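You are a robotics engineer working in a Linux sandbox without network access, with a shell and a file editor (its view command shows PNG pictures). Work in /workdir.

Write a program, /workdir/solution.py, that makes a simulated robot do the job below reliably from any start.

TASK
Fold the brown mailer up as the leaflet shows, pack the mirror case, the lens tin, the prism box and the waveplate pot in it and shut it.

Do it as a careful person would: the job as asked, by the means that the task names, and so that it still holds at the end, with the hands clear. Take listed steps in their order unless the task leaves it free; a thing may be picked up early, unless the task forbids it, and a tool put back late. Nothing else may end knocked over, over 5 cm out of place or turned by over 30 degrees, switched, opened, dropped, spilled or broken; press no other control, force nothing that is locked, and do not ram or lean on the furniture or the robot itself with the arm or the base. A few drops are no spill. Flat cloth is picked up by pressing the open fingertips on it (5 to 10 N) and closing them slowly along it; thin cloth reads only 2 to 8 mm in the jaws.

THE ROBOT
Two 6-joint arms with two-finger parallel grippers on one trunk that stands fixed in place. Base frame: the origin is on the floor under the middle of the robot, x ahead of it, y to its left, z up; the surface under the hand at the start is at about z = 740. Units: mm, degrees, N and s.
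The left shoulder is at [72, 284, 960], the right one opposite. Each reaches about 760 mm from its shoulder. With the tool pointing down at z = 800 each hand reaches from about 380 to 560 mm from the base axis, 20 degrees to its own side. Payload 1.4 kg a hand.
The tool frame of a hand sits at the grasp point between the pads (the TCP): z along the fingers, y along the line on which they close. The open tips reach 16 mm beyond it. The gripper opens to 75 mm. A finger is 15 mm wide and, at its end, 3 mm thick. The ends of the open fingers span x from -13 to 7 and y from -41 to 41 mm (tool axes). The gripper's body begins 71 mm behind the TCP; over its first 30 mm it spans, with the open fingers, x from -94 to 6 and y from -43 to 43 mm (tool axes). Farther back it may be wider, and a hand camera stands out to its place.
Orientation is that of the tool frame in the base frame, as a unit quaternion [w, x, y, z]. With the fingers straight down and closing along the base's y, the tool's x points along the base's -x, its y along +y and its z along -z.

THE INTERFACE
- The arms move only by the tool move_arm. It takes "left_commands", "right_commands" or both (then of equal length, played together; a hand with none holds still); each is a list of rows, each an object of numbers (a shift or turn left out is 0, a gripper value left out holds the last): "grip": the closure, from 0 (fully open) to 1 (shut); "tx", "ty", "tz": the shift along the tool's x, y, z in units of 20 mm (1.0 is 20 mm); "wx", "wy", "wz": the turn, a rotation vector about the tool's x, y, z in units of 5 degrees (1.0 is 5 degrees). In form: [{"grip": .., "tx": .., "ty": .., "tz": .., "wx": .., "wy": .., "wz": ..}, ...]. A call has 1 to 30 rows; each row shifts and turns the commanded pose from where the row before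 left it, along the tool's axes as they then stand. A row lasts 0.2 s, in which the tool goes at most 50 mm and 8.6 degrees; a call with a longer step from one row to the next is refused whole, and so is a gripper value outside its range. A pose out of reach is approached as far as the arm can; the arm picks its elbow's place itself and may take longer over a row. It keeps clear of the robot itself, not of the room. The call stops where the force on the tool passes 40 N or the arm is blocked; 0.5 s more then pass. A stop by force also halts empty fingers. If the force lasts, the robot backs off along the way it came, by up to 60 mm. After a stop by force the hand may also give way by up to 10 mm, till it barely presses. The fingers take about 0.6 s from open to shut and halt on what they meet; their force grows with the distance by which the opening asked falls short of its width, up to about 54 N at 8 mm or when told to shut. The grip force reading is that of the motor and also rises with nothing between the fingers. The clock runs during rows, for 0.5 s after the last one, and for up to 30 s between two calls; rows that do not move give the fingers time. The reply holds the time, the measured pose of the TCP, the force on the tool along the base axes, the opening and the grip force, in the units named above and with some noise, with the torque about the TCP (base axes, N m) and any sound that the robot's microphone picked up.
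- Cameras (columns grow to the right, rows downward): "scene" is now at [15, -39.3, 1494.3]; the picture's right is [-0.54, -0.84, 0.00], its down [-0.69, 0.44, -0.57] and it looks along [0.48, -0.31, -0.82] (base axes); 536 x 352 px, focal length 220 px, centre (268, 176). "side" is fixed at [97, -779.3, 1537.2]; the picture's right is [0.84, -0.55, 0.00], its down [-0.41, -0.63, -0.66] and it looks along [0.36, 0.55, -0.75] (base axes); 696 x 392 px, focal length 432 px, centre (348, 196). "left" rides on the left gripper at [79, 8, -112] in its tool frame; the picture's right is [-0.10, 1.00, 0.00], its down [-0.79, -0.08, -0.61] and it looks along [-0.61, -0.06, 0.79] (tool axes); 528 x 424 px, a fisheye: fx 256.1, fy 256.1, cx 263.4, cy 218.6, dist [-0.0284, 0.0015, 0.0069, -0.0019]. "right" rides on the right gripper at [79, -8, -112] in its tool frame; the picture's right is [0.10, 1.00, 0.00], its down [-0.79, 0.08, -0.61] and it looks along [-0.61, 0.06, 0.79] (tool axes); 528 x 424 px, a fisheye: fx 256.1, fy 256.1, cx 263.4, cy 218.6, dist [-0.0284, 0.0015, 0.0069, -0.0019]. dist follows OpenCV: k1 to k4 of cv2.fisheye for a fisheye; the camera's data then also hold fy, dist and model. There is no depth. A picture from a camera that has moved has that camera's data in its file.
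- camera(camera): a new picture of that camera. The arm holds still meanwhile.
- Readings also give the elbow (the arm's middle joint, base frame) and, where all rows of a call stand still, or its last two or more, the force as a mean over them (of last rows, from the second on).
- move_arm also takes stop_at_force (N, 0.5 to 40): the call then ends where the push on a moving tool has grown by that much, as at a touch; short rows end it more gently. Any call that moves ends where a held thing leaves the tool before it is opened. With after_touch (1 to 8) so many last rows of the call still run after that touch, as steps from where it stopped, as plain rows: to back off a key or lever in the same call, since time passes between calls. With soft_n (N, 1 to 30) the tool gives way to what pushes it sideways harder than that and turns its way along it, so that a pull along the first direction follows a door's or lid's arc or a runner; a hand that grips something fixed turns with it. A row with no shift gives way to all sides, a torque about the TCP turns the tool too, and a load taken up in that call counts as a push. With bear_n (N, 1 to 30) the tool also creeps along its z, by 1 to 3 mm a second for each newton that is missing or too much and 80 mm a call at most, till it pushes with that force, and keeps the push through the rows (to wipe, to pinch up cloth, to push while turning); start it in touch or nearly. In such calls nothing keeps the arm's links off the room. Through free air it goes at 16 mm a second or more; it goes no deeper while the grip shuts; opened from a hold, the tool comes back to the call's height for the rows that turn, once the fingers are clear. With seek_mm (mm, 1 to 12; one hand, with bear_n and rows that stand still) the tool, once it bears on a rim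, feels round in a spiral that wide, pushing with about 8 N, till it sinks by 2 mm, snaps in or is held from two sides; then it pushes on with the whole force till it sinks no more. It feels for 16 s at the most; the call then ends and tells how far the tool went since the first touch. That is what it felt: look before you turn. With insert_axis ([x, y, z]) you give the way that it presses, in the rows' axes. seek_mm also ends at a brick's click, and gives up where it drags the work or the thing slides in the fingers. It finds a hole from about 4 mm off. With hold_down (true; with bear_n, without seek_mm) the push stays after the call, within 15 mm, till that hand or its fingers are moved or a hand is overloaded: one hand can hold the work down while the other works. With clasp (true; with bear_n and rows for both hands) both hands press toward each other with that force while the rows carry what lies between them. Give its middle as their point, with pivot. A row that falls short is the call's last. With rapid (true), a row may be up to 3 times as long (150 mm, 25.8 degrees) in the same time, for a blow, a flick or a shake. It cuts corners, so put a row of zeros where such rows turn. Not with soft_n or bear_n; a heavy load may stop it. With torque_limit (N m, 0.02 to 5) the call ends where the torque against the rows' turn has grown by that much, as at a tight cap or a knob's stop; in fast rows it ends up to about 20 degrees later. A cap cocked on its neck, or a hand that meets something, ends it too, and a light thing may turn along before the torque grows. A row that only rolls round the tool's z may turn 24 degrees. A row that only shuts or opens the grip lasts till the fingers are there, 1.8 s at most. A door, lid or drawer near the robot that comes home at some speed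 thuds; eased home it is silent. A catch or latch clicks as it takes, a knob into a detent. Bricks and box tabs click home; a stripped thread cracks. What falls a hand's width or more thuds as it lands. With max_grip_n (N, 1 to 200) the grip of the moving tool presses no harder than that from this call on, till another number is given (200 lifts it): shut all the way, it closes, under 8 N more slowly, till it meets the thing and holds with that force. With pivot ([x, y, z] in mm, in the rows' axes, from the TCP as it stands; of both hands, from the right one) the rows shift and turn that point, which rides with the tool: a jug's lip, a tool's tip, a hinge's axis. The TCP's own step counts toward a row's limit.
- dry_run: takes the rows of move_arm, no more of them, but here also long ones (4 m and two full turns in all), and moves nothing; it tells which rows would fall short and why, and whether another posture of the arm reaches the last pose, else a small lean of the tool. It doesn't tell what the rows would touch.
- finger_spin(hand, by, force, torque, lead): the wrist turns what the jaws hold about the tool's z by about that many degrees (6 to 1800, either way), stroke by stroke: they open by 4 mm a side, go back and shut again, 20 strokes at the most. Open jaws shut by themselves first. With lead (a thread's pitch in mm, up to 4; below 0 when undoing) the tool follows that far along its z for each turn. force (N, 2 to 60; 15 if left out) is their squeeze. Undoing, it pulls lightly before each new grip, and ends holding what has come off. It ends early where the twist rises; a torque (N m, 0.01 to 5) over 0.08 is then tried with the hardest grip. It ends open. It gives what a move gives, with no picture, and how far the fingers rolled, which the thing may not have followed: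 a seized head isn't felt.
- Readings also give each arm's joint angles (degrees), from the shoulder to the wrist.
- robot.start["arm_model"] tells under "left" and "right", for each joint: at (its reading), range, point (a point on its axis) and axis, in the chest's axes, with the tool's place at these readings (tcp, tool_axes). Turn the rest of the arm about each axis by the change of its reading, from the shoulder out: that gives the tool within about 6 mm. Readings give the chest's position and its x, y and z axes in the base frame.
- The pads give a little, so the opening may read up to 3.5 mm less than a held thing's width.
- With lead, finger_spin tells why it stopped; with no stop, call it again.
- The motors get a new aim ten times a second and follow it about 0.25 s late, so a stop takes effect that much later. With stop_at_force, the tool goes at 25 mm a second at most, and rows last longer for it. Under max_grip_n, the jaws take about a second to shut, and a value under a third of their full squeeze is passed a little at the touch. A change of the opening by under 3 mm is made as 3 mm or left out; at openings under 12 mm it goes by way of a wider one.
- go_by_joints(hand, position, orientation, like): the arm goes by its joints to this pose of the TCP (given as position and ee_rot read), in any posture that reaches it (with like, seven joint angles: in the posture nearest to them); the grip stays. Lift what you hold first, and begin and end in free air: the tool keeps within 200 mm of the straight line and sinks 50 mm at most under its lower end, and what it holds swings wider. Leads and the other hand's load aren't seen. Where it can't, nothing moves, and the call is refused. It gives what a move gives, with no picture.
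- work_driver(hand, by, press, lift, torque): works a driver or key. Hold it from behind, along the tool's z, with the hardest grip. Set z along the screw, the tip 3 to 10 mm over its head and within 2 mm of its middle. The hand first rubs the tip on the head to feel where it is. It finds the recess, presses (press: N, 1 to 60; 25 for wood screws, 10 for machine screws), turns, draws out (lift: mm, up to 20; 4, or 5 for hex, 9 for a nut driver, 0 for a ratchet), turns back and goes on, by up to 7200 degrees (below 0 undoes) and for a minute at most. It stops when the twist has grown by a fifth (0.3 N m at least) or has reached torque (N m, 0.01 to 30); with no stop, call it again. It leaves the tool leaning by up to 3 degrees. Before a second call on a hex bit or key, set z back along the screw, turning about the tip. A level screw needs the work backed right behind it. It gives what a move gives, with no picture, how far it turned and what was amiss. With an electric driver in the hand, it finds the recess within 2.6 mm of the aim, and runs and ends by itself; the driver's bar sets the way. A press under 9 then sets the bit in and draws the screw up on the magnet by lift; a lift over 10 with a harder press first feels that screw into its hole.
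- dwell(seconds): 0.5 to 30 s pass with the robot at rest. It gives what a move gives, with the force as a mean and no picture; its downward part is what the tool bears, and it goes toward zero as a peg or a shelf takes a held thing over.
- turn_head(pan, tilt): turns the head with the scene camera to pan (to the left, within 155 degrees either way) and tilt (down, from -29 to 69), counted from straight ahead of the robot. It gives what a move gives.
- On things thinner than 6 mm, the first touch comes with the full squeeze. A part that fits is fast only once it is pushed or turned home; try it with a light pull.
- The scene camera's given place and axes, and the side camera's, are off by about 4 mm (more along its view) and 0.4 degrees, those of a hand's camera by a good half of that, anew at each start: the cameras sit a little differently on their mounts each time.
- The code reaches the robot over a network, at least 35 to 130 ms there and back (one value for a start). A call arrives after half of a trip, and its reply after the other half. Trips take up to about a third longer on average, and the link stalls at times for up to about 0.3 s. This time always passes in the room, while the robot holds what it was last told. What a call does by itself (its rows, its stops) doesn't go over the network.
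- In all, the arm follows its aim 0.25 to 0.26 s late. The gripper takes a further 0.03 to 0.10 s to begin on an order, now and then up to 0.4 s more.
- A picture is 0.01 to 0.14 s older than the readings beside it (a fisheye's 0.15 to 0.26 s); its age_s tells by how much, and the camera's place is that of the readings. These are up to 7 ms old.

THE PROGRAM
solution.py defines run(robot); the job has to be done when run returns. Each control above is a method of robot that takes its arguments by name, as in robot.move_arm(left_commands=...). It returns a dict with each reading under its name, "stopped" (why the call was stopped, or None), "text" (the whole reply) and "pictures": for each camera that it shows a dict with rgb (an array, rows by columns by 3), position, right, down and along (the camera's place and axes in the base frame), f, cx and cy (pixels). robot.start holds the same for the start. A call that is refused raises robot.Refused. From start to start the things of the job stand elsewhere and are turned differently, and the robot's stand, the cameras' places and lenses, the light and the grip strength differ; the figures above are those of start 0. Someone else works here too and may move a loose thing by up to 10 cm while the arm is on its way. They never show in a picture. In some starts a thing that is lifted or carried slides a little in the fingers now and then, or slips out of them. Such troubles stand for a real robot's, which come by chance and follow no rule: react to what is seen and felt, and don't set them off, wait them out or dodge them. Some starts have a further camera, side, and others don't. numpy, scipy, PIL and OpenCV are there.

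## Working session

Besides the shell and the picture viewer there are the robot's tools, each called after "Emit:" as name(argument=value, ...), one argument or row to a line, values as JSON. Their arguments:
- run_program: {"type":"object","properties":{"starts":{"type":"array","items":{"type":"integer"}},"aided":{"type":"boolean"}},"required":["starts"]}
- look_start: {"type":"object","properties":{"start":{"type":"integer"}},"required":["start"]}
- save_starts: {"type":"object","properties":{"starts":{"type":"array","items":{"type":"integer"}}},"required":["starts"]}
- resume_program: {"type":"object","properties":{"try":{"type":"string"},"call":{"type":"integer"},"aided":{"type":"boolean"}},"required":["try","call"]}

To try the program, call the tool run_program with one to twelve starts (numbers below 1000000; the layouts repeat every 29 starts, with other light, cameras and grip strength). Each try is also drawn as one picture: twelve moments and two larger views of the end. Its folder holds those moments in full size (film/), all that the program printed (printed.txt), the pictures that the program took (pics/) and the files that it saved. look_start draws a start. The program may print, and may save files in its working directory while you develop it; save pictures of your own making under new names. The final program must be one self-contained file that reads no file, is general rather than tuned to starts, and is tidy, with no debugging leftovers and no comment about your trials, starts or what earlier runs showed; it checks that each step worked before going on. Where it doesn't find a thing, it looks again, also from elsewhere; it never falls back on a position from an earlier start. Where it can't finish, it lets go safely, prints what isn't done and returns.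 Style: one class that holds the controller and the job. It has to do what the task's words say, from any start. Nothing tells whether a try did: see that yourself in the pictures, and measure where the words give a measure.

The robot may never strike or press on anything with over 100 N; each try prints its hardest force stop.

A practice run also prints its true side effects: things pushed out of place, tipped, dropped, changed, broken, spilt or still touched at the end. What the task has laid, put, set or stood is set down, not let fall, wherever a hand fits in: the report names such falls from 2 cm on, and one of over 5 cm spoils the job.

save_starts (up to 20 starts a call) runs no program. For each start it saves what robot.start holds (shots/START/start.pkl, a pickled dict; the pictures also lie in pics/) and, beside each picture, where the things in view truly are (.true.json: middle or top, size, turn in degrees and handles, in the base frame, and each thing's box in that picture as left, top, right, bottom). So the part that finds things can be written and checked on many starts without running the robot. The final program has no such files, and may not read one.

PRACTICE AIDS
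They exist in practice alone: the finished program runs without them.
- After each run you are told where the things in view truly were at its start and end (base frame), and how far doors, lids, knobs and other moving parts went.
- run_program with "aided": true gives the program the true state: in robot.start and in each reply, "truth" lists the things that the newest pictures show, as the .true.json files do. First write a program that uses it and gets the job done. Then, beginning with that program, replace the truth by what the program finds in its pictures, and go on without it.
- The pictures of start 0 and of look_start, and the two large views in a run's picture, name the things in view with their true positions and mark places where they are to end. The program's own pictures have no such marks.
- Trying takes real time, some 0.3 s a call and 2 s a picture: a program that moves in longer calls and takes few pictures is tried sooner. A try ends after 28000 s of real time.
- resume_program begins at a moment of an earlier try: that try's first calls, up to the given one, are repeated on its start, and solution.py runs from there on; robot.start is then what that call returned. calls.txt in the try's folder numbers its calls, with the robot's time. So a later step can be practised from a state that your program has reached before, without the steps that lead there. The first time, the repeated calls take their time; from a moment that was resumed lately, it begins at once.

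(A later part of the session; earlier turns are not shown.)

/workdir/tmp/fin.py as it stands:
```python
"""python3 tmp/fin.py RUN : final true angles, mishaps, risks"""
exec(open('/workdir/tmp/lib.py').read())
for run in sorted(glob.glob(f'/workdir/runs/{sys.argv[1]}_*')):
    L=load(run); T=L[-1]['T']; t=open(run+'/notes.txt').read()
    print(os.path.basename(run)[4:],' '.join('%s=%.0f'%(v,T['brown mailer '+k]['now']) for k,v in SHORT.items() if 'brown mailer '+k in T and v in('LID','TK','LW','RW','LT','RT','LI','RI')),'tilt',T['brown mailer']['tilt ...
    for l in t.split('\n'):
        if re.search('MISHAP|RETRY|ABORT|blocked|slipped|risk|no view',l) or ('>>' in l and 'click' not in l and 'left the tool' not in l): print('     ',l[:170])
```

Emit:
run_program(
  starts=[30,34,35,38,39,40,41,42],
  aided=true,
)

```text
start 30: the program ran to its end; ended at 1037 s after 511 calls; force stops 0; side effects: none; picture: runs/075_start30/film.png
truly, at the start (base frame, mm): brown mailer middle [347.0, 71.0, 741.0], turned -144.0 degrees; mirror case middle [359.0, 414.0, 749.0], turned -21.0 degrees; brown mailer inside top [349.0, 68.0, 743.0], turned -144.0 degrees; lens tin middle [439.0, 345.0, 749.0], turned -77.0 degrees; prism box middle [283.0, -267.0, 749.0], turned 44.0 degrees; waveplate pot middle [377.0, -278.0, 749.0], turned -108.0 degrees; brown mailer right back ear middle [294.0, -86.0, 741.0], turned to 0.0 degrees (shut 90.0, open 0.0); brown mailer right lid wing middle [363.0, -159.0, 741.0], turned to 0.0 degrees (shut 90.0, open 0.0); brown mailer back wall middle [404.0, -9.0, 741.0], turned to -0.0 degrees (shut 90.0, open 0.0); brown mailer right outer wall middle [233.0, -11.0, 741.0], turned to 0.0 degrees (shut 90.0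, open 0.0); brown mailer left front ear middle [400.0, 228.0, 741.0], turned to -0.0 degrees (shut 90.0, open 0.0); brown mailer lid middle [460.0, -87.0, 741.0], turned to 0.0 degrees (shut 90.0, open 0.0); brown mailer front wall middle [290.0, 150.0, 741.0], turned to 0.0 degrees (shut 90.0, open 0.0); brown mailer right wall top middle [205.0, -31.0, 741.0], turned to 0.0 degrees (shut 90.0, open 0.0); brown mailer right inner wall middle [177.0, -51.0, 741.0], turned to 0.0 degrees (shut 90.0, open 0.0); brown mailer left outer wall middle [460.0, 153.0, 741.0], turned to 0.0 degrees (shut 90.0, open 0.0)
truly, at the end (base frame, mm): brown mailer middle [380.0, -1.0, 742.0], turned -89.0 degrees; mirror case middle [417.0, -32.0, 752.0], turned 2.0 degrees; brown mailer inside top [384.0, -1.0, 743.0], turned -89.0 degrees; lens tin middle [419.0, 29.0, 752.0], turned -81.0 degrees; prism box middle [361.0, 31.0, 752.0], turned 1.0 degrees; waveplate pot middle [357.0, -33.0, 752.0], turned -112.0 degrees; brown mailer left wall top middle [379.0, 104.0, 804.0], turned to 93.6 degrees (shut 90.0, open 0.0); brown mailer right wall top middle [381.0, -106.0, 804.0], turned to 94.8 degrees (shut 90.0, open 0.0); brown mailer left front ear middle [342.0, 104.0, 772.0], turned to 89.6 degrees (shut 90.0, open 0.0); brown mailer right front ear middle [344.0, -106.0, 772.0], turned to 89.6 degrees (shut 90.0, open 0.0); brown mailer left outer wall middle [379.0, 108.0, 773.0], turned to 89.6 degrees (shut 90.0, open 0.0); brown mailer right outer wall middle [381.0, -109.0, 773.0], turned to 89.6 degrees (shut 90.0, open 0.0); brown mailer left inner wall middle [379.0, 101.0, 773.0], turned to 85.8 degrees (shut 90.0, open 0.0)
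truly, parts that move: brown mailer right back ear turns from 90 (shut) to 0 (open) degrees: 0 at the start, -21.7 to 145.2 on the way, 89.6 at the end; brown mailer right lid wing turns from 90 (shut) to 0 (open) degrees: 0 at the start, 0 to 172 on the way, 95.6 at the end; brown mailer back wall turns from 90 (shut) to 0 (open) degrees: -0 at the start, -0 to 145.7 on the way, 91.2 at the end; brown mailer right outer wall turns from 90 (shut) to 0 (open) degrees: 0 at the start, 0 to 90 on the way, 89.6 at the end; brown mailer left front ear turns from 90 (shut) to 0 (open) degrees: -0 at the start, -17.9 to 152.7 on the way, 89.6 at the end; brown mailer lid turns from 90 (shut) to 0 (open) degrees: 0 at the start, -37.8 to 90.9 on the way, 90.9 at the end; brown mailer front wall turns from 90 (shut) to 0 (open) degrees: 0 at the start, -0.8 to 142.8 on the way, 89.2 at the end; brown mailer right wall top turns from 90 (shut) to 0 (open) degrees: 0 at the start, -1.1 to 98.1 on the way, 94.8 at the end
DONE 511

start 34: the program ran to its end; ended at 1039 s after 514 calls; force stops 0; side effects: none; picture: runs/075_start34/film.png
truly, at the start (base frame, mm): brown mailer middle [532.0, -169.0, 741.0], turned 129.0 degrees; mirror case middle [449.0, 212.0, 749.0], turned -101.0 degrees; brown mailer inside top [529.0, -171.0, 743.0], turned 129.0 degrees; lens tin middle [414.0, 131.0, 749.0], turned 52.0 degrees; prism box middle [355.0, -576.0, 749.0], turned 11.0 degrees; waveplate pot middle [317.0, -497.0, 749.0], turned -130.0 degrees; brown mailer right lid wing middle [304.0, -197.0, 741.0], turned to 0.0 degrees (shut 90.0, open 0.0); brown mailer tuck flap middle [308.0, -349.0, 741.0], turned to -0.0 degrees (shut 90.0, open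 0.0); brown mailer right inner wall middle [402.0, -6.0, 741.0], turned to 0.0 degrees (shut 90.0, open 0.0); brown mailer lid middle [381.0, -290.0, 741.0], turned to 0.0 degrees (shut 90.0, open 0.0); brown mailer right wall top middle [423.0, -32.0, 741.0], turned to 0.0 degrees (shut 90.0, open 0.0); brown mailer right back ear middle [373.0, -124.0, 741.0], turned to 0.0 degrees (shut 90.0, open 0.0); brown mailer right outer wall middle [445.0, -60.0, 741.0], turned to 0.0 degrees (shut 90.0, open 0.0); brown mailer back wall middle [456.0, -230.0, 741.0], turned to -0.0 degrees (shut 90.0, open 0.0); brown mailer left lid wing middle [455.0, -386.0, 741.0], turned to 0.0 degrees (shut 90.0, open 0.0); brown mailer right front ear middle [524.0, -3.0, 741.0], turned to -0.0 degrees (shut 90.0, open 0.0)
truly, at the end (base frame, mm): brown mailer middle [384.0, 0.0, 741.0], turned -89.0 degrees; mirror case middle [419.0, -30.0, 752.0], turned -89.0 degrees; brown mailer inside top [388.0, 0.0, 743.0], turned -89.0 degrees; lens tin middle [422.0, 30.0, 752.0], turned 78.0 degrees; prism box middle [364.0, 33.0, 752.0], turned 2.0 degrees; waveplate pot middle [362.0, -30.0, 752.0], turned -92.0 degrees; brown mailer left wall top middle [382.0, 105.0, 805.0], turned to 86.6 degrees (shut 90.0, open 0.0); brown mailer right wall top middle [386.0, -105.0, 804.0], turned to 90.7 degrees (shut 90.0, open 0.0); brown mailer left front ear middle [345.0, 104.0, 772.0], turned to 89.6 degrees (shut 90.0, open 0.0); brown mailer right front ear middle [349.0, -106.0, 772.0], turned to 89.6 degrees (shut 90.0, open 0.0); brown mailer left outer wall middle [382.0, 109.0, 773.0], turned to 89.6 degrees (shut 90.0, open 0.0); brown mailer right outer wall middle [386.0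, -108.0, 773.0], turned to 89.6 degrees (shut 90.0, open 0.0); brown mailer left inner wall middle [382.0, 101.0, 774.0], turned to 92.7 degrees (shut 90.0, open 0.0)
truly, parts that move: brown mailer right lid wing turns from 90 (shut) to 0 (open) degrees: 0 at the start, -1.2 to 172 on the way, 93.9 at the end; brown mailer tuck flap turns from 90 (shut) to 0 (open) degrees: -0 at the start, -1.2 to 113.9 on the way, 88.8 at the end; brown mailer right inner wall turns from 90 (shut) to 0 (open) degrees: 0 at the start, 0 to 109.8 on the way, 88.6 at the end; brown mailer lid turns from 90 (shut) to 0 (open) degrees: 0 at the start, -37.7 to 90.9 on the way, 90.9 at the end; brown mailer right wall top turns from 90 (shut) to 0 (open) degrees: 0 at the start, -0.2 to 98.2 on the way, 90.7 at the end; brown mailer right back ear turns from 90 (shut) to 0 (open) degrees: 0 at the start, -20.9 to 147.8 on the way, 89.6 at the end; brown mailer right outer wall turns from 90 (shut) to 0 (open) degrees: 0 at the start, -0.1 to 90 on the way, 89.6 at the end; brown mailer back wall turns from 90 (shut) to 0 (open) degrees: -0 at the start, -0 to 145.1 on the way, 91.2 at the end
DONE 514

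start 35: the program ran to its end; ended at 1018 s after 502 calls; force stops 0; side effects: none; picture: runs/075_start35/film.png
truly, at the start (base frame, mm): brown mailer middle [349.0, -241.0, 741.0], turned -28.0 degrees; mirror case middle [298.0, 94.0, 749.0], turned -113.0 degrees; brown mailer inside top [351.0, -238.0, 743.0], turned -28.0 degrees; lens tin middle [409.0, 220.0, 749.0], turned 157.0 degrees; prism box middle [256.0, -434.0, 749.0], turned -64.0 degrees; waveplate pot middle [503.0, -478.0, 749.0], turned -150.0 degrees; brown mailer left lid wing middle [335.0, -12.0, 741.0], turned to 0.0 degrees (shut 90.0, open 0.0); brown mailer left back ear middle [276.0, -92.0, 741.0], turned to 0.0 degrees (shut 90.0, open 0.0); brown mailer left wall top middle [195.0, -159.0, 741.0], turned to -0.0 degrees (shut 90.0, open 0.0); brown mailer left inner wall middle [164.0, -142.0, 741.0], turned to -0.0 degrees (shut 90.0, open 0.0); brown mailer left outer wall middle [225.0, -175.0, 741.0], turned to -0.0 degrees (shut 90.0, open 0.0); brown mailer lid middle [441.0, -70.0, 741.0], turned to 0.0 degrees (shut 90.0, open 0.0); brown mailer back wall middle [395.0, -155.0, 741.0], turned to -0.0 degrees (shut 90.0, open 0.0); brown mailer front wall middle [302.0, -328.0, 741.0], turned to 0.0 degrees (shut 90.0, open 0.0); brown mailer left front ear middle [184.0, -263.0, 741.0], turned to -0.0 degrees (shut 90.0, open 0.0); brown mailer tuck flap middle [485.0, 12.0, 741.0], turned to -0.0 degrees (shut 90.0, open 0.0)
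truly, at the end (base frame, mm): brown mailer middle [382.0, 1.0, 741.0], turned -90.0 degrees; mirror case middle [418.0, -30.0, 752.0], turned -90.0 degrees; brown mailer inside top [386.0, 1.0, 743.0], turned -90.0 degrees; lens tin middle [422.0, 30.0, 752.0], turned 156.0 degrees; prism box middle [368.0, 34.0, 752.0], turned 0.0 degrees; waveplate pot middle [358.0, -29.0, 752.0], turned -127.0 degrees; brown mailer left wall top middle [382.0, 106.0, 804.0], turned to 94.0 degrees (shut 90.0, open 0.0); brown mailer right wall top middle [382.0, -105.0, 804.0], turned to 93.1 degrees (shut 90.0, open 0.0); brown mailer left front ear middle [345.0, 106.0, 772.0], turned to 89.6 degrees (shut 90.0, open 0.0); brown mailer right front ear middle [345.0, -104.0, 772.0], turned to 89.6 degrees (shut 90.0, open 0.0); brown mailer left outer wall middle [382.0, 109.0, 773.0], turned to 89.6 degrees (shut 90.0, open 0.0); brown mailer right outer wall middle [382.0, -108.0, 773.0], turned to 89.6 degrees (shut 90.0, open 0.0); brown mailer left inner wall middle [382.0, 102.0, 773.0], turned to 85.3 degrees (shut 90.0, open 0.0)
truly, parts that move: brown mailer left lid wing turns from 90 (shut) to 0 (open) degrees: 0 at the start, -0.5 to 172 on the way, 99 at the end; brown mailer left back ear turns from 90 (shut) to 0 (open) degrees: 0 at the start, -27.2 to 145.9 on the way, 89.6 at the end; brown mailer left wall top turns from 90 (shut) to 0 (open) degrees: -0 at the start, -1.3 to 98.2 on the way, 94 at the end; brown mailer left inner wall turns from 90 (shut) to 0 (open) degrees: -0 at the start, -1.3 to 105.1 on the way, 85.3 at the end; brown mailer left outer wall turns from 90 (shut) to 0 (open) degrees: -0 at the start, -0 to 90.4 on the way, 89.6 at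 the end; brown mailer lid turns from 90 (shut) to 0 (open) degrees: 0 at the start, -41.1 to 90.9 on the way, 90.9 at the end; brown mailer back wall turns from 90 (shut) to 0 (open) degrees: -0 at the start, -0.1 to 147.3 on the way, 91.2 at the end; brown mailer front wall turns from 90 (shut) to 0 (open) degrees: 0 at the start, -0.1 to 145.7 on the way, 89.2 at the end
Trying to clear the table: the lens tin is not in the fingers
DONE 502

start 38: the program ran to its end; ended at 992 s after 493 calls; force stops 0; side effects: none; picture: runs/075_start38/film.png
truly, at the start (base frame, mm): brown mailer middle [311.0, -14.0, 741.0], turned -81.0 degrees; mirror case middle [489.0, 344.0, 749.0], turned 61.0 degrees; brown mailer inside top [315.0, -13.0, 743.0], turned -81.0 degrees; lens tin middle [349.0, 282.0, 749.0], turned 167.0 degrees; prism box middle [367.0, -501.0, 749.0], turned 165.0 degrees; waveplate pot middle [300.0, -354.0, 749.0], turned 52.0 degrees; brown mailer right inner wall middle [345.0, -220.0, 741.0], turned to 0.0 degrees (shut 90.0, open 0.0); brown mailer right wall top middle [339.0, -186.0, 741.0], turned to 0.0 degrees (shut 90.0, open 0.0); brown mailer left outer wall middle [289.0, 124.0, 741.0], turned to 0.0 degrees (shut 90.0, open 0.0); brown mailer right outer wall middle [333.0, -152.0, 741.0], turned to 0.0 degrees (shut 90.0, open 0.0); brown mailer left back ear middle [385.0, 135.0, 741.0], turned to 0.0 degrees (shut 90.0, open 0.0); brown mailer left wall top middle [283.0, 159.0, 741.0], turned to 0.0 degrees (shut 90.0, open 0.0); brown mailer right front ear middle [237.0, -162.0, 741.0], turned to -0.0 degrees (shut 90.0, open 0.0); brown mailer back wall middle [408.0, 2.0, 741.0], turned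 to -0.0 degrees (shut 90.0, open 0.0); brown mailer left inner wall middle [277.0, 193.0, 741.0], turned to 0.0 degrees (shut 90.0, open 0.0); brown mailer right back ear middle [428.0, -131.0, 741.0], turned to 0.0 degrees (shut 90.0, open 0.0)
truly, at the end (base frame, mm): brown mailer middle [382.0, 0.0, 741.0], turned -90.0 degrees; mirror case middle [418.0, -31.0, 752.0], turned 89.0 degrees; brown mailer inside top [386.0, 0.0, 743.0], turned -90.0 degrees; lens tin middle [422.0, 30.0, 752.0], turned 170.0 degrees; prism box middle [362.0, 33.0, 752.0], turned -180.0 degrees; waveplate pot middle [359.0, -31.0, 752.0], turned 96.0 degrees; brown mailer left wall top middle [383.0, 105.0, 804.0], turned to 93.2 degrees (shut 90.0, open 0.0); brown mailer right wall top middle [382.0, -105.0, 805.0], turned to 90.2 degrees (shut 90.0, open 0.0); brown mailer left front ear middle [346.0, 105.0, 772.0], turned to 89.6 degrees (shut 90.0, open 0.0); brown mailer right front ear middle [345.0, -105.0, 772.0], turned to 89.6 degrees (shut 90.0, open 0.0); brown mailer left outer wall middle [383.0, 109.0, 773.0], turned to 89.6 degrees (shut 90.0, open 0.0); brown mailer right outer wall middle [382.0, -109.0, 773.0], turned to 89.6 degrees (shut 90.0, open 0.0)
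truly, parts that move: brown mailer right inner wall turns from 90 (shut) to 0 (open) degrees: 0 at the start, 0 to 110.6 on the way, 89.2 at the end; brown mailer right wall top turns from 90 (shut) to 0 (open) degrees: 0 at the start, -0.2 to 98.9 on the way, 90.2 at the end; brown mailer left outer wall turns from 90 (shut) to 0 (open) degrees: 0 at the start, 0 to 90.1 on the way, 89.6 at the end; brown mailer right outer wall turns from 90 (shut) to 0 (open) degrees: 0 at the start, 0 to 90.3 on the way, 89.6 at the end; brown mailer left back ear turns from 90 (shut) to 0 (open) degrees: 0 at the start, -24.2 to 147.2 on the way, 89.6 at the end; brown mailer left wall top turns from 90 (shut) to 0 (open) degrees: 0 at the start, -1.1 to 98.1 on the way, 93.2 at the end; brown mailer right front ear turns from 90 (shut) to 0 (open) degrees: -0 at the start, -18.4 to 152.7 on the way, 89.6 at the end; brown mailer back wall turns from 90 (shut) to 0 (open) degrees: -0 at the start, -0 to 146.3 on the way, 91.2 at the end
DONE 493

start 39: the program ran to its end; ended at 1044 s after 526 calls; force stops 0; side effects: none; picture: runs/075_start39/film.png
truly, at the start (base frame, mm): brown mailer middle [525.0, 65.0, 741.0], turned 44.0 degrees; mirror case middle [457.0, 386.0, 749.0], turned 78.0 degrees; brown mailer inside top [522.0, 67.0, 743.0], turned 44.0 degrees; lens tin middle [684.0, 326.0, 749.0], turned -7.0 degrees; prism box middle [390.0, -381.0, 749.0], turned 173.0 degrees; waveplate pot middle [473.0, -243.0, 749.0], turned -31.0 degrees; brown mailer left inner wall middle [374.0, -80.0, 741.0], turned to 0.0 degrees (shut 90.0, open 0.0); brown mailer left wall top middle [399.0, -57.0, 741.0], turned to 0.0 degrees (shut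 90.0, open 0.0); brown mailer left outer wall middle [424.0, -32.0, 741.0], turned to 0.0 degrees (shut 90.0, open 0.0); brown mailer left back ear middle [361.0, 41.0, 741.0], turned to 0.0 degrees (shut 90.0, open 0.0); brown mailer left front ear middle [495.0, -99.0, 741.0], turned to -0.0 degrees (shut 90.0, open 0.0); brown mailer left lid wing middle [302.0, 122.0, 741.0], turned to 0.0 degrees (shut 90.0, open 0.0); brown mailer lid middle [391.0, 205.0, 741.0], turned to -0.0 degrees (shut 90.0, open 0.0); brown mailer tuck flap middle [326.0, 272.0, 741.0], turned to -0.0 degrees (shut 90.0, open 0.0); brown mailer back wall middle [457.0, 135.0, 741.0], turned to -0.0 degrees (shut 90.0, open 0.0); brown mailer front wall middle [593.0, -6.0, 741.0], turned to 0.0 degrees (shut 90.0, open 0.0)
truly, at the end (base frame, mm): brown mailer middle [387.0, 0.0, 741.0], turned -90.0 degrees; mirror case middle [423.0, -31.0, 752.0], turned 90.0 degrees; brown mailer inside top [391.0, 0.0, 743.0], turned -90.0 degrees; lens tin middle [422.0, 30.0, 752.0], turned -9.0 degrees; prism box middle [368.0, 35.0, 752.0], turned -180.0 degrees; waveplate pot middle [363.0, -28.0, 752.0], turned -37.0 degrees; brown mailer left wall top middle [386.0, 106.0, 804.0], turned to 93.4 degrees (shut 90.0, open 0.0); brown mailer right wall top middle [387.0, -105.0, 804.0], turned to 93.9 degrees (shut 90.0, open 0.0); brown mailer left front ear middle [349.0, 106.0, 772.0], turned to 89.6 degrees (shut 90.0, open 0.0); brown mailer right front ear middle [350.0, -105.0, 772.0], turned to 89.6 degrees (shut 90.0, open 0.0); brown mailer left outer wall middle [386.0, 109.0, 773.0], turned to 89.6 degrees (shut 90.0, open 0.0); brown mailer right outer wall middle [387.0,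 -108.0, 773.0], turned to 89.6 degrees (shut 90.0, open 0.0)
truly, parts that move: brown mailer left inner wall turns from 90 (shut) to 0 (open) degrees: 0 at the start, -1.6 to 104.8 on the way, 85.9 at the end; brown mailer left wall top turns from 90 (shut) to 0 (open) degrees: 0 at the start, -1.6 to 98.2 on the way, 93.4 at the end; brown mailer left outer wall turns from 90 (shut) to 0 (open) degrees: 0 at the start, 0 to 90 on the way, 89.6 at the end; brown mailer left back ear turns from 90 (shut) to 0 (open) degrees: 0 at the start, -16.7 to 145.1 on the way, 89.6 at the end; brown mailer left front ear turns from 90 (shut) to 0 (open) degrees: -0 at the start, -22.3 to 154.6 on the way, 89.6 at the end; brown mailer left lid wing turns from 90 (shut) to 0 (open) degrees: 0 at the start, 0 to 172 on the way, 98.6 at the end; brown mailer lid turns from 90 (shut) to 0 (open) degrees: -0 at the start, -38.7 to 90.8 on the way, 90.8 at the end; brown mailer tuck flap turns from 90 (shut) to 0 (open) degrees: -0 at the start, -0.5 to 113.3 on the way, 88.8 at the end
Trying to pack the mirror case: the mirror case is not in the fingers
DONE 526

start 40: the program ran to its end; ended at 1057 s after 520 calls; force stops 0; side effects: none; picture: runs/075_start40/film.png
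truly, at the start (base frame, mm): brown mailer middle [533.0, -39.0, 741.0], turned 110.0 degrees; mirror case middle [454.0, 286.0, 749.0], turned -77.0 degrees; brown mailer inside top [530.0, -41.0, 743.0], turned 110.0 degrees; lens tin middle [548.0, 246.0, 749.0], turned 105.0 degrees; prism box middle [360.0, -413.0, 749.0], turned 36.0 degrees; waveplate pot middle [549.0, -420.0, 749.0], turned -77.0 degrees; brown mailer right lid wing middle [308.0, 6.0, 741.0], turned to 0.0 degrees (shut 90.0, open 0.0); brown mailer right back ear middle [396.0, 53.0, 741.0], turned to 0.0 degrees (shut 90.0, open 0.0); brown mailer left lid wing middle [392.0, -221.0, 741.0], turned to 0.0 degrees (shut 90.0, open 0.0); brown mailer tuck flap middle [264.0, -139.0, 741.0], turned to -0.0 degrees (shut 90.0, open 0.0); brown mailer lid middle [351.0, -107.0, 741.0], turned to 0.0 degrees (shut 90.0, open 0.0); brown mailer right inner wall middle [460.0, 157.0, 741.0], turned to 0.0 degrees (shut 90.0, open 0.0); brown mailer right wall top middle [472.0, 125.0, 741.0], turned to 0.0 degrees (shut 90.0, open 0.0); brown mailer right outer wall middle [485.0, 92.0, 741.0], turned to 0.0 degrees (shut 90.0, open 0.0); brown mailer left back ear middle [490.0, -199.0, 741.0], turned to 0.0 degrees (shut 90.0, open 0.0); brown mailer back wall middle [441.0, -73.0, 741.0], turned to -0.0 degrees (shut 90.0, open 0.0)
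truly, at the end (base frame, mm): brown mailer middle [384.0, 3.0, 741.0], turned -90.0 degrees; mirror case middle [420.0, -29.0, 752.0], turned -90.0 degrees; brown mailer inside top [388.0, 3.0, 743.0], turned -90.0 degrees; lens tin middle [424.0, 31.0, 752.0], turned 156.0 degrees; prism box middle [364.0, 36.0, 752.0], turned 0.0 degrees; waveplate pot middle [361.0, -29.0, 752.0], turned -62.0 degrees; brown mailer left wall top middle [383.0, 108.0, 804.0], turned to 93.7 degrees (shut 90.0, open 0.0); brown mailer left front ear middle [346.0, 108.0, 772.0], turned to 89.6 degrees (shut 90.0, open 0.0); brown mailer right wall top middle [385.0, -102.0, 804.0], turned to 91.3 degrees (shut 90.0, open 0.0); brown mailer left outer wall middle [383.0, 112.0, 773.0], turned to 89.6 degrees (shut 90.0, open 0.0); brown mailer right front ear middle [348.0, -102.0, 772.0], turned to 89.6 degrees (shut 90.0, open 0.0); brown mailer left inner wall middle [383.0, 104.0, 773.0], turned to 85.6 degrees (shut 90.0, open 0.0); brown mailer right outer wall middle [385.0, -105.0, 773.0], turned to 89.6 degrees (shut 90.0, open 0.0)
truly, parts that move: brown mailer right lid wing turns from 90 (shut) to 0 (open) degrees: 0 at the start, -0.9 to 172 on the way, 95.3 at the end; brown mailer right back ear turns from 90 (shut) to 0 (open) degrees: 0 at the start, -23.8 to 146.1 on the way, 89.6 at the end; brown mailer left lid wing turns from 90 (shut) to 0 (open) degrees: 0 at the start, -1.2 to 172 on the way, 99.1 at the end; brown mailer tuck flap turns from 90 (shut) to 0 (open) degrees: -0 at the start, -1.2 to 115.5 on the way, 88.8 at the end; brown mailer lid turns from 90 (shut) to 0 (open) degrees: 0 at the start, -38.5 to 90.9 on the way, 90.9 at the end; brown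 mailer right inner wall turns from 90 (shut) to 0 (open) degrees: 0 at the start, 0 to 109.7 on the way, 88.1 at the end; brown mailer right wall top turns from 90 (shut) to 0 (open) degrees: 0 at the start, 0 to 98.2 on the way, 91.3 at the end; brown mailer right outer wall turns from 90 (shut) to 0 (open) degrees: 0 at the start, 0 to 90.4 on the way, 89.6 at the end
Trying to clear the table: the mirror case is not in the fingers
DONE 520

start 41: the program ran to its end; ended at 1021 s after 497 calls; force stops 0; side effects: none; picture: runs/075_start41/film.png
truly, at the start (base frame, mm): brown mailer middle [439.0, 67.0, 741.0], turned -72.0 degrees; mirror case middle [642.0, 506.0, 749.0], turned 175.0 degrees; brown mailer inside top [443.0, 68.0, 743.0], turned -72.0 degrees; lens tin middle [539.0, 325.0, 749.0], turned 98.0 degrees; prism box middle [532.0, -348.0, 749.0], turned 117.0 degrees; waveplate pot middle [330.0, -178.0, 749.0], turned -56.0 degrees; brown mailer right front ear middle [390.0, -91.0, 741.0], turned to -0.0 degrees (shut 90.0, open 0.0); brown mailer front wall middle [346.0, 36.0, 741.0], turned to 0.0 degrees (shut 90.0, open 0.0); brown mailer right outer wall middle [483.0, -66.0, 741.0], turned to 0.0 degrees (shut 90.0, open 0.0); brown mailer right wall top middle [494.0, -99.0, 741.0], turned to 0.0 degrees (shut 90.0, open 0.0); brown mailer left front ear middle [305.0, 165.0, 741.0], turned to -0.0 degrees (shut 90.0, open 0.0); brown mailer right inner wall middle [505.0, -132.0, 741.0], turned to 0.0 degrees (shut 90.0, open 0.0); brown mailer left inner wall middle [374.0, 266.0, 741.0], turned to 0.0 degrees (shut 90.0, open 0.0); brown mailer left wall top middle [384.0, 233.0, 741.0], turned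 to 0.0 degrees (shut 90.0, open 0.0); brown mailer left outer wall middle [395.0, 200.0, 741.0], turned to 0.0 degrees (shut 90.0, open 0.0); brown mailer right back ear middle [573.0, -31.0, 741.0], turned to 0.0 degrees (shut 90.0, open 0.0)
truly, at the end (base frame, mm): brown mailer middle [385.0, 1.0, 741.0], turned -91.0 degrees; mirror case middle [422.0, -31.0, 752.0], turned 179.0 degrees; brown mailer inside top [389.0, 0.0, 743.0], turned -91.0 degrees; lens tin middle [423.0, 30.0, 752.0], turned 95.0 degrees; prism box middle [362.0, 33.0, 752.0], turned -180.0 degrees; waveplate pot middle [360.0, -30.0, 752.0], turned -80.0 degrees; brown mailer left wall top middle [386.0, 106.0, 804.0], turned to 93.4 degrees (shut 90.0, open 0.0); brown mailer right wall top middle [384.0, -105.0, 805.0], turned to 89.8 degrees (shut 90.0, open 0.0); brown mailer left front ear middle [349.0, 106.0, 772.0], turned to 89.6 degrees (shut 90.0, open 0.0); brown mailer right front ear middle [347.0, -104.0, 772.0], turned to 89.6 degrees (shut 90.0, open 0.0); brown mailer left outer wall middle [386.0, 109.0, 773.0], turned to 89.6 degrees (shut 90.0, open 0.0); brown mailer right outer wall middle [383.0, -108.0, 773.0], turned to 89.6 degrees (shut 90.0, open 0.0)
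truly, parts that move: brown mailer right front ear turns from 90 (shut) to 0 (open) degrees: -0 at the start, -25.1 to 150.9 on the way, 89.6 at the end; brown mailer front wall turns from 90 (shut) to 0 (open) degrees: 0 at the start, 0 to 145.4 on the way, 89.2 at the end; brown mailer right outer wall turns from 90 (shut) to 0 (open) degrees: 0 at the start, 0 to 90.4 on the way, 89.6 at the end; brown mailer right wall top turns from 90 (shut) to 0 (open) degrees: 0 at the start, 0 to 98.1 on the way, 89.8 at the end; brown mailer left front ear turns from 90 (shut) to 0 (open) degrees: -0 at the start, -25.1 to 153.5 on the way, 89.6 at the end; brown mailer right inner wall turns from 90 (shut) to 0 (open) degrees: 0 at the start, 0 to 108.8 on the way, 89.6 at the end; brown mailer left inner wall turns from 90 (shut) to 0 (open) degrees: 0 at the start, -1.6 to 111.1 on the way, 85.9 at the end; brown mailer left wall top turns from 90 (shut) to 0 (open) degrees: 0 at the start, -1.6 to 98.2 on the way, 93.4 at the end
DONE 497

start 42: the program ran to its end; ended at 1018 s after 503 calls; force stops 1, the hardest at 40 N; side effects: none; picture: runs/075_start42/film.png
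truly, at the start (base frame, mm): brown mailer middle [471.0, -135.0, 741.0], turned -110.0 degrees; mirror case middle [508.0, 185.0, 749.0], turned 147.0 degrees; brown mailer inside top [475.0, -137.0, 743.0], turned -110.0 degrees; lens tin middle [411.0, 215.0, 749.0], turned -9.0 degrees; prism box middle [419.0, -436.0, 749.0], turned 35.0 degrees; waveplate pot middle [568.0, -432.0, 749.0], turned 151.0 degrees; brown mailer left front ear middle [426.0, 24.0, 741.0], turned to -0.0 degrees (shut 90.0, open 0.0); brown mailer front wall middle [379.0, -102.0, 741.0], turned to 0.0 degrees (shut 90.0, open 0.0); brown mailer right front ear middle [334.0, -229.0, 741.0], turned to -0.0 degrees (shut 90.0, open 0.0); brown mailer right outer wall middle [423.0, -267.0, 741.0], turned to 0.0 degrees (shut 90.0, open 0.0); brown mailer right wall top middle [411.0, -300.0, 741.0], turned to 0.0 degrees (shut 90.0, open 0.0); brown mailer right inner wall middle [400.0, -332.0, 741.0], turned to 0.0 degrees (shut 90.0, open 0.0); brown mailer left outer wall middle [518.0, -4.0, 741.0], turned to 0.0 degrees (shut 90.0, open 0.0); brown mailer left wall top middle [530.0, 29.0, 741.0], turned to 0.0 degrees (shut 90.0, open 0.0); brown mailer left inner wall middle [542.0, 61.0, 741.0], turned to 0.0 degrees (shut 90.0, open 0.0); brown mailer right back ear middle [516.0, -295.0, 741.0], turned to 0.0 degrees (shut 90.0, open 0.0)
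truly, at the end (base frame, mm): brown mailer middle [380.0, -3.0, 742.0], turned -90.0 degrees; mirror case middle [415.0, -35.0, 752.0], turned 180.0 degrees; brown mailer inside top [384.0, -3.0, 743.0], turned -90.0 degrees; lens tin middle [419.0, 26.0, 752.0], turned 5.0 degrees; prism box middle [361.0, 31.0, 752.0], turned 0.0 degrees; brown mailer right wall top middle [380.0, -108.0, 804.0], turned to 94.9 degrees (shut 90.0, open 0.0); brown mailer left wall top middle [379.0, 102.0, 804.0], turned to 94.4 degrees (shut 90.0, open 0.0); brown mailer left front ear middle [342.0, 102.0, 772.0], turned to 89.6 degrees (shut 90.0, open 0.0); brown mailer right outer wall middle [380.0, -111.0, 773.0], turned to 89.6 degrees (shut 90.0, open 0.0); brown mailer left outer wall middle [379.0, 106.0, 773.0], turned to 89.6 degrees (shut 90.0, open 0.0); brown mailer right inner wall middle [380.0, -105.0, 773.0], turned to 85.1 degrees (shut 90.0, open 0.0); brown mailer right lid wing middle [380.0, -98.0, 779.0], turned to 95.7 degrees (shut 90.0, open 0.0)
truly, parts that move: brown mailer left front ear turns from 90 (shut) to 0 (open) degrees: -0 at the start, -21.9 to 151 on the way, 89.6 at the end; brown mailer front wall turns from 90 (shut) to 0 (open) degrees: 0 at the start, 0 to 144.3 on the way, 89.3 at the end; brown mailer right front ear turns from 90 (shut) to 0 (open) degrees: -0 at the start, -21.9 to 152.8 on the way, 89.6 at the end; brown mailer right outer wall turns from 90 (shut) to 0 (open) degrees: 0 at the start, 0 to 90.1 on the way, 89.6 at the end; brown mailer right wall top turns from 90 (shut) to 0 (open) degrees: 0 at the start, -1.6 to 98.1 on the way, 94.9 at the end; brown mailer right inner wall turns from 90 (shut) to 0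 (open) degrees: 0 at the start, -1.6 to 109.3 on the way, 85.1 at the end; brown mailer left outer wall turns from 90 (shut) to 0 (open) degrees: 0 at the start, 0 to 90.3 on the way, 89.6 at the end; brown mailer left wall top turns from 90 (shut) to 0 (open) degrees: 0 at the start, 0 to 98.2 on the way, 94.4 at the end
Trying to lay the blank out: stopped in row 20 (left hand): the force on the tool passed its limit at 40 N (the readings are from after the stop); the commanded pose is now the measured one
DONE 503
```

```bash
cd /workdir; python3 tmp/fin.py 075; for s in 30 34 41; do grep -h "wing max" -A1 runs/075_start$s/notes.txt | grep fit| cut -c1-120; grep -h "^packed\|^placed\|blocked" runs/075_start$s/notes.txt | cut -c1-130; done; grep -B12 -A8 MISHAP runs/075_start42/notes.txt | cut -c1-170
```

```text
start30 LID=91 TK=89 LT=94 LI=86 RT=95 RI=85 LW=99 RW=96 tilt 0
      slipped #150 d=0,1,0 tilt 3 BW=3 | l [-23 -37 110] e[12 45 2] F[-1 -1 0] w30.1
start34 LID=91 TK=89 LT=87 LI=93 RT=91 RI=89 LW=99 RW=94 tilt 0
       ! swing right risk 1.6 ends [58 2]
       ! swing right risk 0.7 ends [2 146]
start35 LID=91 TK=89 LT=94 LI=85 RT=93 RI=86 LW=99 RW=96 tilt 0
      MISHAP clear the table: the lens tin is not in the fingers #41 d=0,-0,0
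      RETRY clear the table #53
       ! swing left risk 0.7 ends [58 7]
start38 LID=91 TK=89 LT=93 LI=86 RT=90 RI=89 LW=99 RW=95 tilt 0
start39 LID=91 TK=89 LT=93 LI=86 RT=94 RI=86 LW=99 RW=95 tilt 0
      MISHAP pack the mirror case: the mirror case is not in the fingers #353 d=-1,-0,-0
      RETRY pack the mirror case #376
start40 LID=91 TK=89 LT=94 LI=86 RT=91 RI=88 LW=99 RW=95 tilt 0
      MISHAP clear the table: the mirror case is not in the fingers #41 d=-0,0,-0
      RETRY clear the table #53
       ! swing right risk 2.7 ends [58 0]
       ! swing right risk 1.2 ends [0 143]
       ! swing left risk 0.5 ends [100 7]
start41 LID=91 TK=89 LT=93 LI=86 RT=90 RI=90 LW=99 RW=96 tilt 0
       ! swing left risk 0.5 ends [58 8]
start42 LID=91 TK=89 LT=94 LI=85 RT=95 RI=85 LW=99 RW=96 tilt 0
       >> 73 stopped in row 20 (left hand): the force on the tool passed its limit at 40 N (the readings are from after the stop); the commanded pose is now the measured one
      MISHAP lay the blank out: stopped in row 20 (left hand): the force on the tool passed its limit at 40 N (the readings are from after the stop); the commanded pose is now 
      RETRY lay the blank out #83
       ! swing right risk 0.9 ends [58 5]
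 fit 0.93 w450/573/1768 LID~-1(-1) LW~100(99) #332 d=1,0,0 LID=-1 LW=99
 fit 0.95 w319/415/1050 LID~-1(-1) RW~97(96) #345 d=0,-1,1 LID=-1 RW=96
placed #378 d=-0,-1,0 | l [27 37 10] e[-2 0 1] F[-2 -2 2] w51.1
packed #382 d=-0,-1,0 true-est [-0.9 -0.3] z752 yaw 1 tilt 0
placed #407 d=-0,-1,0 | l [-31 38 10] e[0 -1 1] F[0 -1 1] w46.2
packed #411 d=-0,-1,0 true-est [-0.5 -2.1] z752 yaw -81 tilt 0
placed #436 d=-0,-1,1 | r [-32 -19 18] e[1 -2 9] F[1 -2 4] w38.8
packed #440 d=-0,-1,1 true-est [-2.4 -0.6] z752 yaw 1 tilt 0
placed #466 d=-0,-1,1 | r [32 -24 10] e[1 -2 1] F[1 -1 2] w40.6
packed #470 d=-0,-1,1 true-est [-2 -1.7] z752 yaw -112 tilt 0
 fit 0.94 w1643/1766/2173 LID~-1(-2) LW~100(99) #335 d=-0,-0,0 LID=-2 LW=99
 fit 0.95 w534/621/1727 LID~-1(-2) RW~96(94) #348 d=-0,-1,0 LID=-2 RW=94
placed #381 d=-0,-0,0 | l [29 35 12] e[0 -2 3] F[-1 -1 2] w51.0
packed #385 d=-0,-0,0 true-est [-2.8 -1.3] z752 yaw -90 tilt 0
placed #410 d=-0,-0,0 | l [-31 38 11] e[0 -1 2] F[-1 -1 2] w46.2
packed #414 d=-0,-0,0 true-est [-0.9 -1.5] z752 yaw 78 tilt 0
placed #439 d=-0,-0,0 | r [-34 -18 11] e[-1 -1 2] F[0 -1 0] w39.1
packed #443 d=-0,-0,0 true-est [-2.8 0.3] z752 yaw 2 tilt 0
placed #468 d=-0,-0,0 | r [30 -24 10] e[-1 -2 1] F[0 -1 0] w40.5
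packed #472 d=-0,-0,0 true-est [-0.8 1.4] z752 yaw -92 tilt 0
 fit 0.92 w578/669/1841 LID~-0(-2) RW~99(96) #319 d=0,-1,0 LID=-2 RW=96
 fit 0.93 w653/774/1664 LID~-0(-2) LW~100(99) #332 d=0,-1,0 LID=-2 LW=99
placed #365 d=0,-1,0 | l [29 37 12] e[0 0 3] F[0 -1 1] w51.0
packed #369 d=0,-1,0 true-est [-1.1 -1.4] z752 yaw 179 tilt 0
placed #394 d=0,0,0 | l [-32 38 10] e[-1 -1 1] F[0 0 0] w46.4
packed #398 d=0,0,0 true-est [-1.5 -0.6] z752 yaw 95 tilt 0
placed #423 d=0,-0,0 | r [-34 -18 12] e[-1 -1 3] F[-1 -1 3] w38.8
packed #427 d=0,-0,0 true-est [-7 -0.8] z752 yaw -180 tilt 0
placed #452 d=0,-0,0 | r [31 -24 11] e[0 -2 2] F[0 -1 1] w40.2
packed #456 d=0,-0,0 true-est [-3.8 0.2] z752 yaw -80 tilt 0
things {'wave': 0.86, 'mirr': 0.85, 'pris': 0.78, 'lens': 0.78} #33 d=-0,-0,-0
see mirror case 0.84 [1 -0.6 0.1] #36 d=-0,-0,0 true-est [-2.8 0.2] z749 yaw 147 tilt 0
guide [0 0 -1] #38 d=-0,-0,0 | l [-314 -72 29] e[0 0 1] F[0 0 0] w75.0
down #39 d=-0,-0,0 | l [510 185 750] e[0 0 2] F[0 0 0] w75.0
things {'wave': 0.86, 'mirr': 0.81, 'pris': 0.78, 'lens': 0.78} #51 d=-0,-0,-0
see lens tin 0.76 [0.4 0 1.4] #53 d=-0,-0,0 true-est [-1.9 -0.5] z749 yaw -9 tilt 0
guide [1 1 -1] #55 d=-0,-0,0 | l [-308 -175 30] e[2 -1 2] F[0 0 1] w72.0
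down #56 d=-0,-0,0 | l [411 214 749] e[-1 -2 1] F[0 0 0] w72.0
things {'wave': 0.86, 'mirr': 0.81, 'pris': 0.78, 'lens': 0.74} #68 d=-0,-0,-0
 fit 0.94 #69 d=-0,0,-0
== state 1 clear the table call 69
 >> 73 stopped in row 20 (left hand): the force on the tool passed its limit at 40 N (the readings are from after the stop); the commanded pose is now the measured one
MISHAP lay the blank out: stopped in row 20 (left hand): the force on the tool passed its limit at 40 N (the readings are from after the stop); the commanded pose is now 
 fit 0.95 w11338/432 #83 d=0,0,-0
RETRY lay the blank out #83
guide [-5 -3 0] #89 d=-15,-58,-17 | l [-148 -142 6] e[-6 1 2] F[2 3 6] w0.0 | r [101 75 5] e[-7 0 1] F[0 2 7] w0.0
 fit 0.95 #95 d=0,0,0
guide [9 -7 0] #101 d=-4,-16,-6 | l [-99 -117 6] e[-2 4 2] F[2 4 6] w0.0 | r [25 202 5] e[8 -12 1] F[1 0 7] w0.0
 fit 0.94 #107 d=1,-0,0
 fit 0.95 #128 d=1,0,0
cal [array([-0.1, -0.1, 0.4, -1.1, -0.4, 1.1]), array([-0.5, 0 , 0.7, -3.1, -0.4, -2 ])] eye [-0.9 -0.5 -2.6 -0.1 0.4 -0.2] gauge [-0.6 0.5 -0.4]
```

```bash
cd /workdir && cat tmp/h.py; python3 tmp/h.py 075_start42 left 68 76; python3 tmp/h.py 075_start42 right 68 76; sed -n 68,76p runs/075_start42/calls.txt | cut -c1-200
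```

```text
"""python3 tmp/h.py RUN hand a b : tip of a hand in the TRUE mailer frame, force, joints"""
exec(open('/workdir/tmp/lib.py').read())
run,h,a,b=sys.argv[1:5]; L=load('/workdir/runs/'+run); s=blank(int(run.split('start')[1])%29); G=pickle.load(open(f'/workdir/runs/{run}/2.pkl','rb')).get('gauge',np.eye(4)) if os.path.exists(f'/workdir/runs/{run}/2.pkl') else np.eye(4)
for e in L:
    if int(a)<=e['call']<=int(b):
        s.now=e['now']; s.arms[h].errors=e['errors'][h]; m=e['T']['brown mailer']; M=G@flat(*m['centre'][:2],m['yaw']); T=inverse(M)@s.true_chain(h,s.read_joints(h))[0]
        print(tidy(f"{e['call']} {e['name'][:4]} box {m['centre']} {m['yaw']:.0f} t{m['tilt']} tip {apply(T,(0,0,TIP)).round()} z{(T[:3,2]*100).round()} F{(np.array(e['now'][h+'_contact_force'])@M[:3,:3]).round()} q{s.read_joints(h).round()}").replace('.0',''))
68 came box [471, -135, 741] -110 t0 tip [-486 -427 230] z[0 -1 -100] F[0 0 -2] q[-41 5 99 78 90 -12]
69 came box [471, -135, 741] -110 t0 tip [-486 -427 230] z[0 -1 -100] F[0 0 -2] q[-41 5 99 78 90 -12]
70 move box [471, -135, 741] -110 t0 tip [-136 -111 94] z[7 21 -97] F[0 1 0] q[37 41 78 49 90 -1]
71 move box [471, -135, 741] -110 t0 tip [-138 -112 16] z[6 20 -98] F[0 -1 1] q[37 48 85 35 90 0]
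72 move box [471, -135, 742] -110 t0 tip [-140 -111 4] z[6 20 -98] F[3 0 8] q[37 49 86 34 90 -1]
73 move box [419, -37, 742] -144 t0 tip [-176 -120 4] z[-15 20 -97] F[0 0 0] q[18 50 85 32 90 0]
74 move box [419, -37, 742] -144 t0 tip [-176 -121 4] z[-15 19 -97] F[-1 1 -1] q[18 49 85 32 90 0]
75 move box [419, -37, 742] -144 t0 tip [-167 -134 59] z[-15 19 -97] F[-1 1 0] q[18 40 88 38 90 0]
76 move box [419, -37, 742] -144 t0 tip [-167 -134 117] z[-15 19 -97] F[1 -1 -2] q[18 36 81 49 90 0]
68 came box [471, -135, 741] -110 t0 tip [393 -101 230] z[0 -1 -100] F[1 0 0] q[-40 6 98 80 90 -8]
69 came box [471, -135, 741] -110 t0 tip [393 -101 230] z[0 -1 -100] F[1 0 0] q[-40 6 98 80 90 -8]
70 move box [471, -135, 741] -110 t0 tip [98 109 95] z[-14 31 -94] F[1 -2 -1] q[4 43 76 44 90 2]
71 move box [471, -135, 741] -110 t0 tip [99 109 17] z[-14 31 -94] F[1 -1 0] q[4 50 83 30 90 2]
72 move box [471, -135, 742] -110 t0 tip [98 106 4] z[-14 30 -94] F[2 3 10] q[4 51 83 29 90 2]
73 move box [419, -37, 742] -144 t0 tip [95 52 5] z[-3 0 -100] F[1 -1 0] q[28 43 98 40 90 1]
74 move box [419, -37, 742] -144 t0 tip [95 52 5] z[-3 0 -100] F[0 0 0] q[28 43 98 40 90 1]
75 move box [419, -37, 742] -144 t0 tip [95 52 5] z[-3 0 -100] F[1 0 1] q[28 43 98 40 90 1]
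76 move box [419, -37, 742] -144 t0 tip [95 52 5] z[-3 0 -100] F[1 0 0] q[28 43 98 40 90 1]
68 102.2 s camera
69 105.2 s camera
70 110.0 s move_arm
71 111.3 s move_arm
72 113.3 s move_arm
73 118.0 s move_arm
74 119.2 s move_arm
75 120.6 s move_arm
76 121.8 s move_arm
```

```bash
cd /workdir && grep -H "MISHAP" runs/0[67]*/notes.txt | sed 's/runs\///; s/\/notes.txt//' | cut -c1-150 | grep -i "left the tool\|not in the fingers\|get down"; ls runs | grep -c "^07"
```

```text
064_start3:MISHAP pack the waveplate pot: the waveplate pot is not in the fingers #480 d=-0,2,-0
064_start3:MISHAP pack the lens tin: the lens tin does not get down to the floor #573 d=-1,0,1
064_start3:MISHAP pack the lens tin: the lens tin does not get down to the floor #615 d=-1,0,1
064_start4:MISHAP clear the table: the waveplate pot is not in the fingers #41 d=-0,-0,-0
070_start11:MISHAP clear the table: the mirror case is not in the fingers #41 d=0,0,0
070_start5:MISHAP pack the lens tin: the lens tin is not in the fingers #442 d=-1,2,-0
070_start6:MISHAP pack the mirror case: the mirror case is not in the fingers #444 d=-0,2,-0
070_start8:MISHAP pack the waveplate pot: stopped in row 8 (right hand): the held thing left the tool; the commanded pose is now the measured one #449
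070_start9:MISHAP pack the waveplate pot: the fingers do not get down beside the waveplate pot #397 d=-1,0,0
073_start19:MISHAP pack the prism box: the prism box is not in the fingers #333 d=-1,-0,-0
073_start20:MISHAP clear the table: the mirror case is not in the fingers #58 d=-0,-0,-0
073_start22:MISHAP clear the table: the mirror case is not in the fingers #75 d=0,-0,-0
074_start54:MISHAP pack the prism box: the prism box is not in the fingers #354 d=-1,1,0
074_start57:MISHAP pack the lens tin: the lens tin is not in the fingers #449 d=-0,-0,-0
074_start62:MISHAP pack the prism box: stopped in row 6 (right hand): the held thing left the tool; the commanded pose is now the measured one #344 d=
074_start62:MISHAP pack the mirror case: stopped in row 13 (left hand): the held thing left the tool; the commanded pose is now the measured one #438 
075_start35:MISHAP clear the table: the lens tin is not in the fingers #41 d=0,-0,0
075_start39:MISHAP pack the mirror case: the mirror case is not in the fingers #353 d=-1,-0,-0
075_start40:MISHAP clear the table: the mirror case is not in the fingers #41 d=-0,0,-0
40
```

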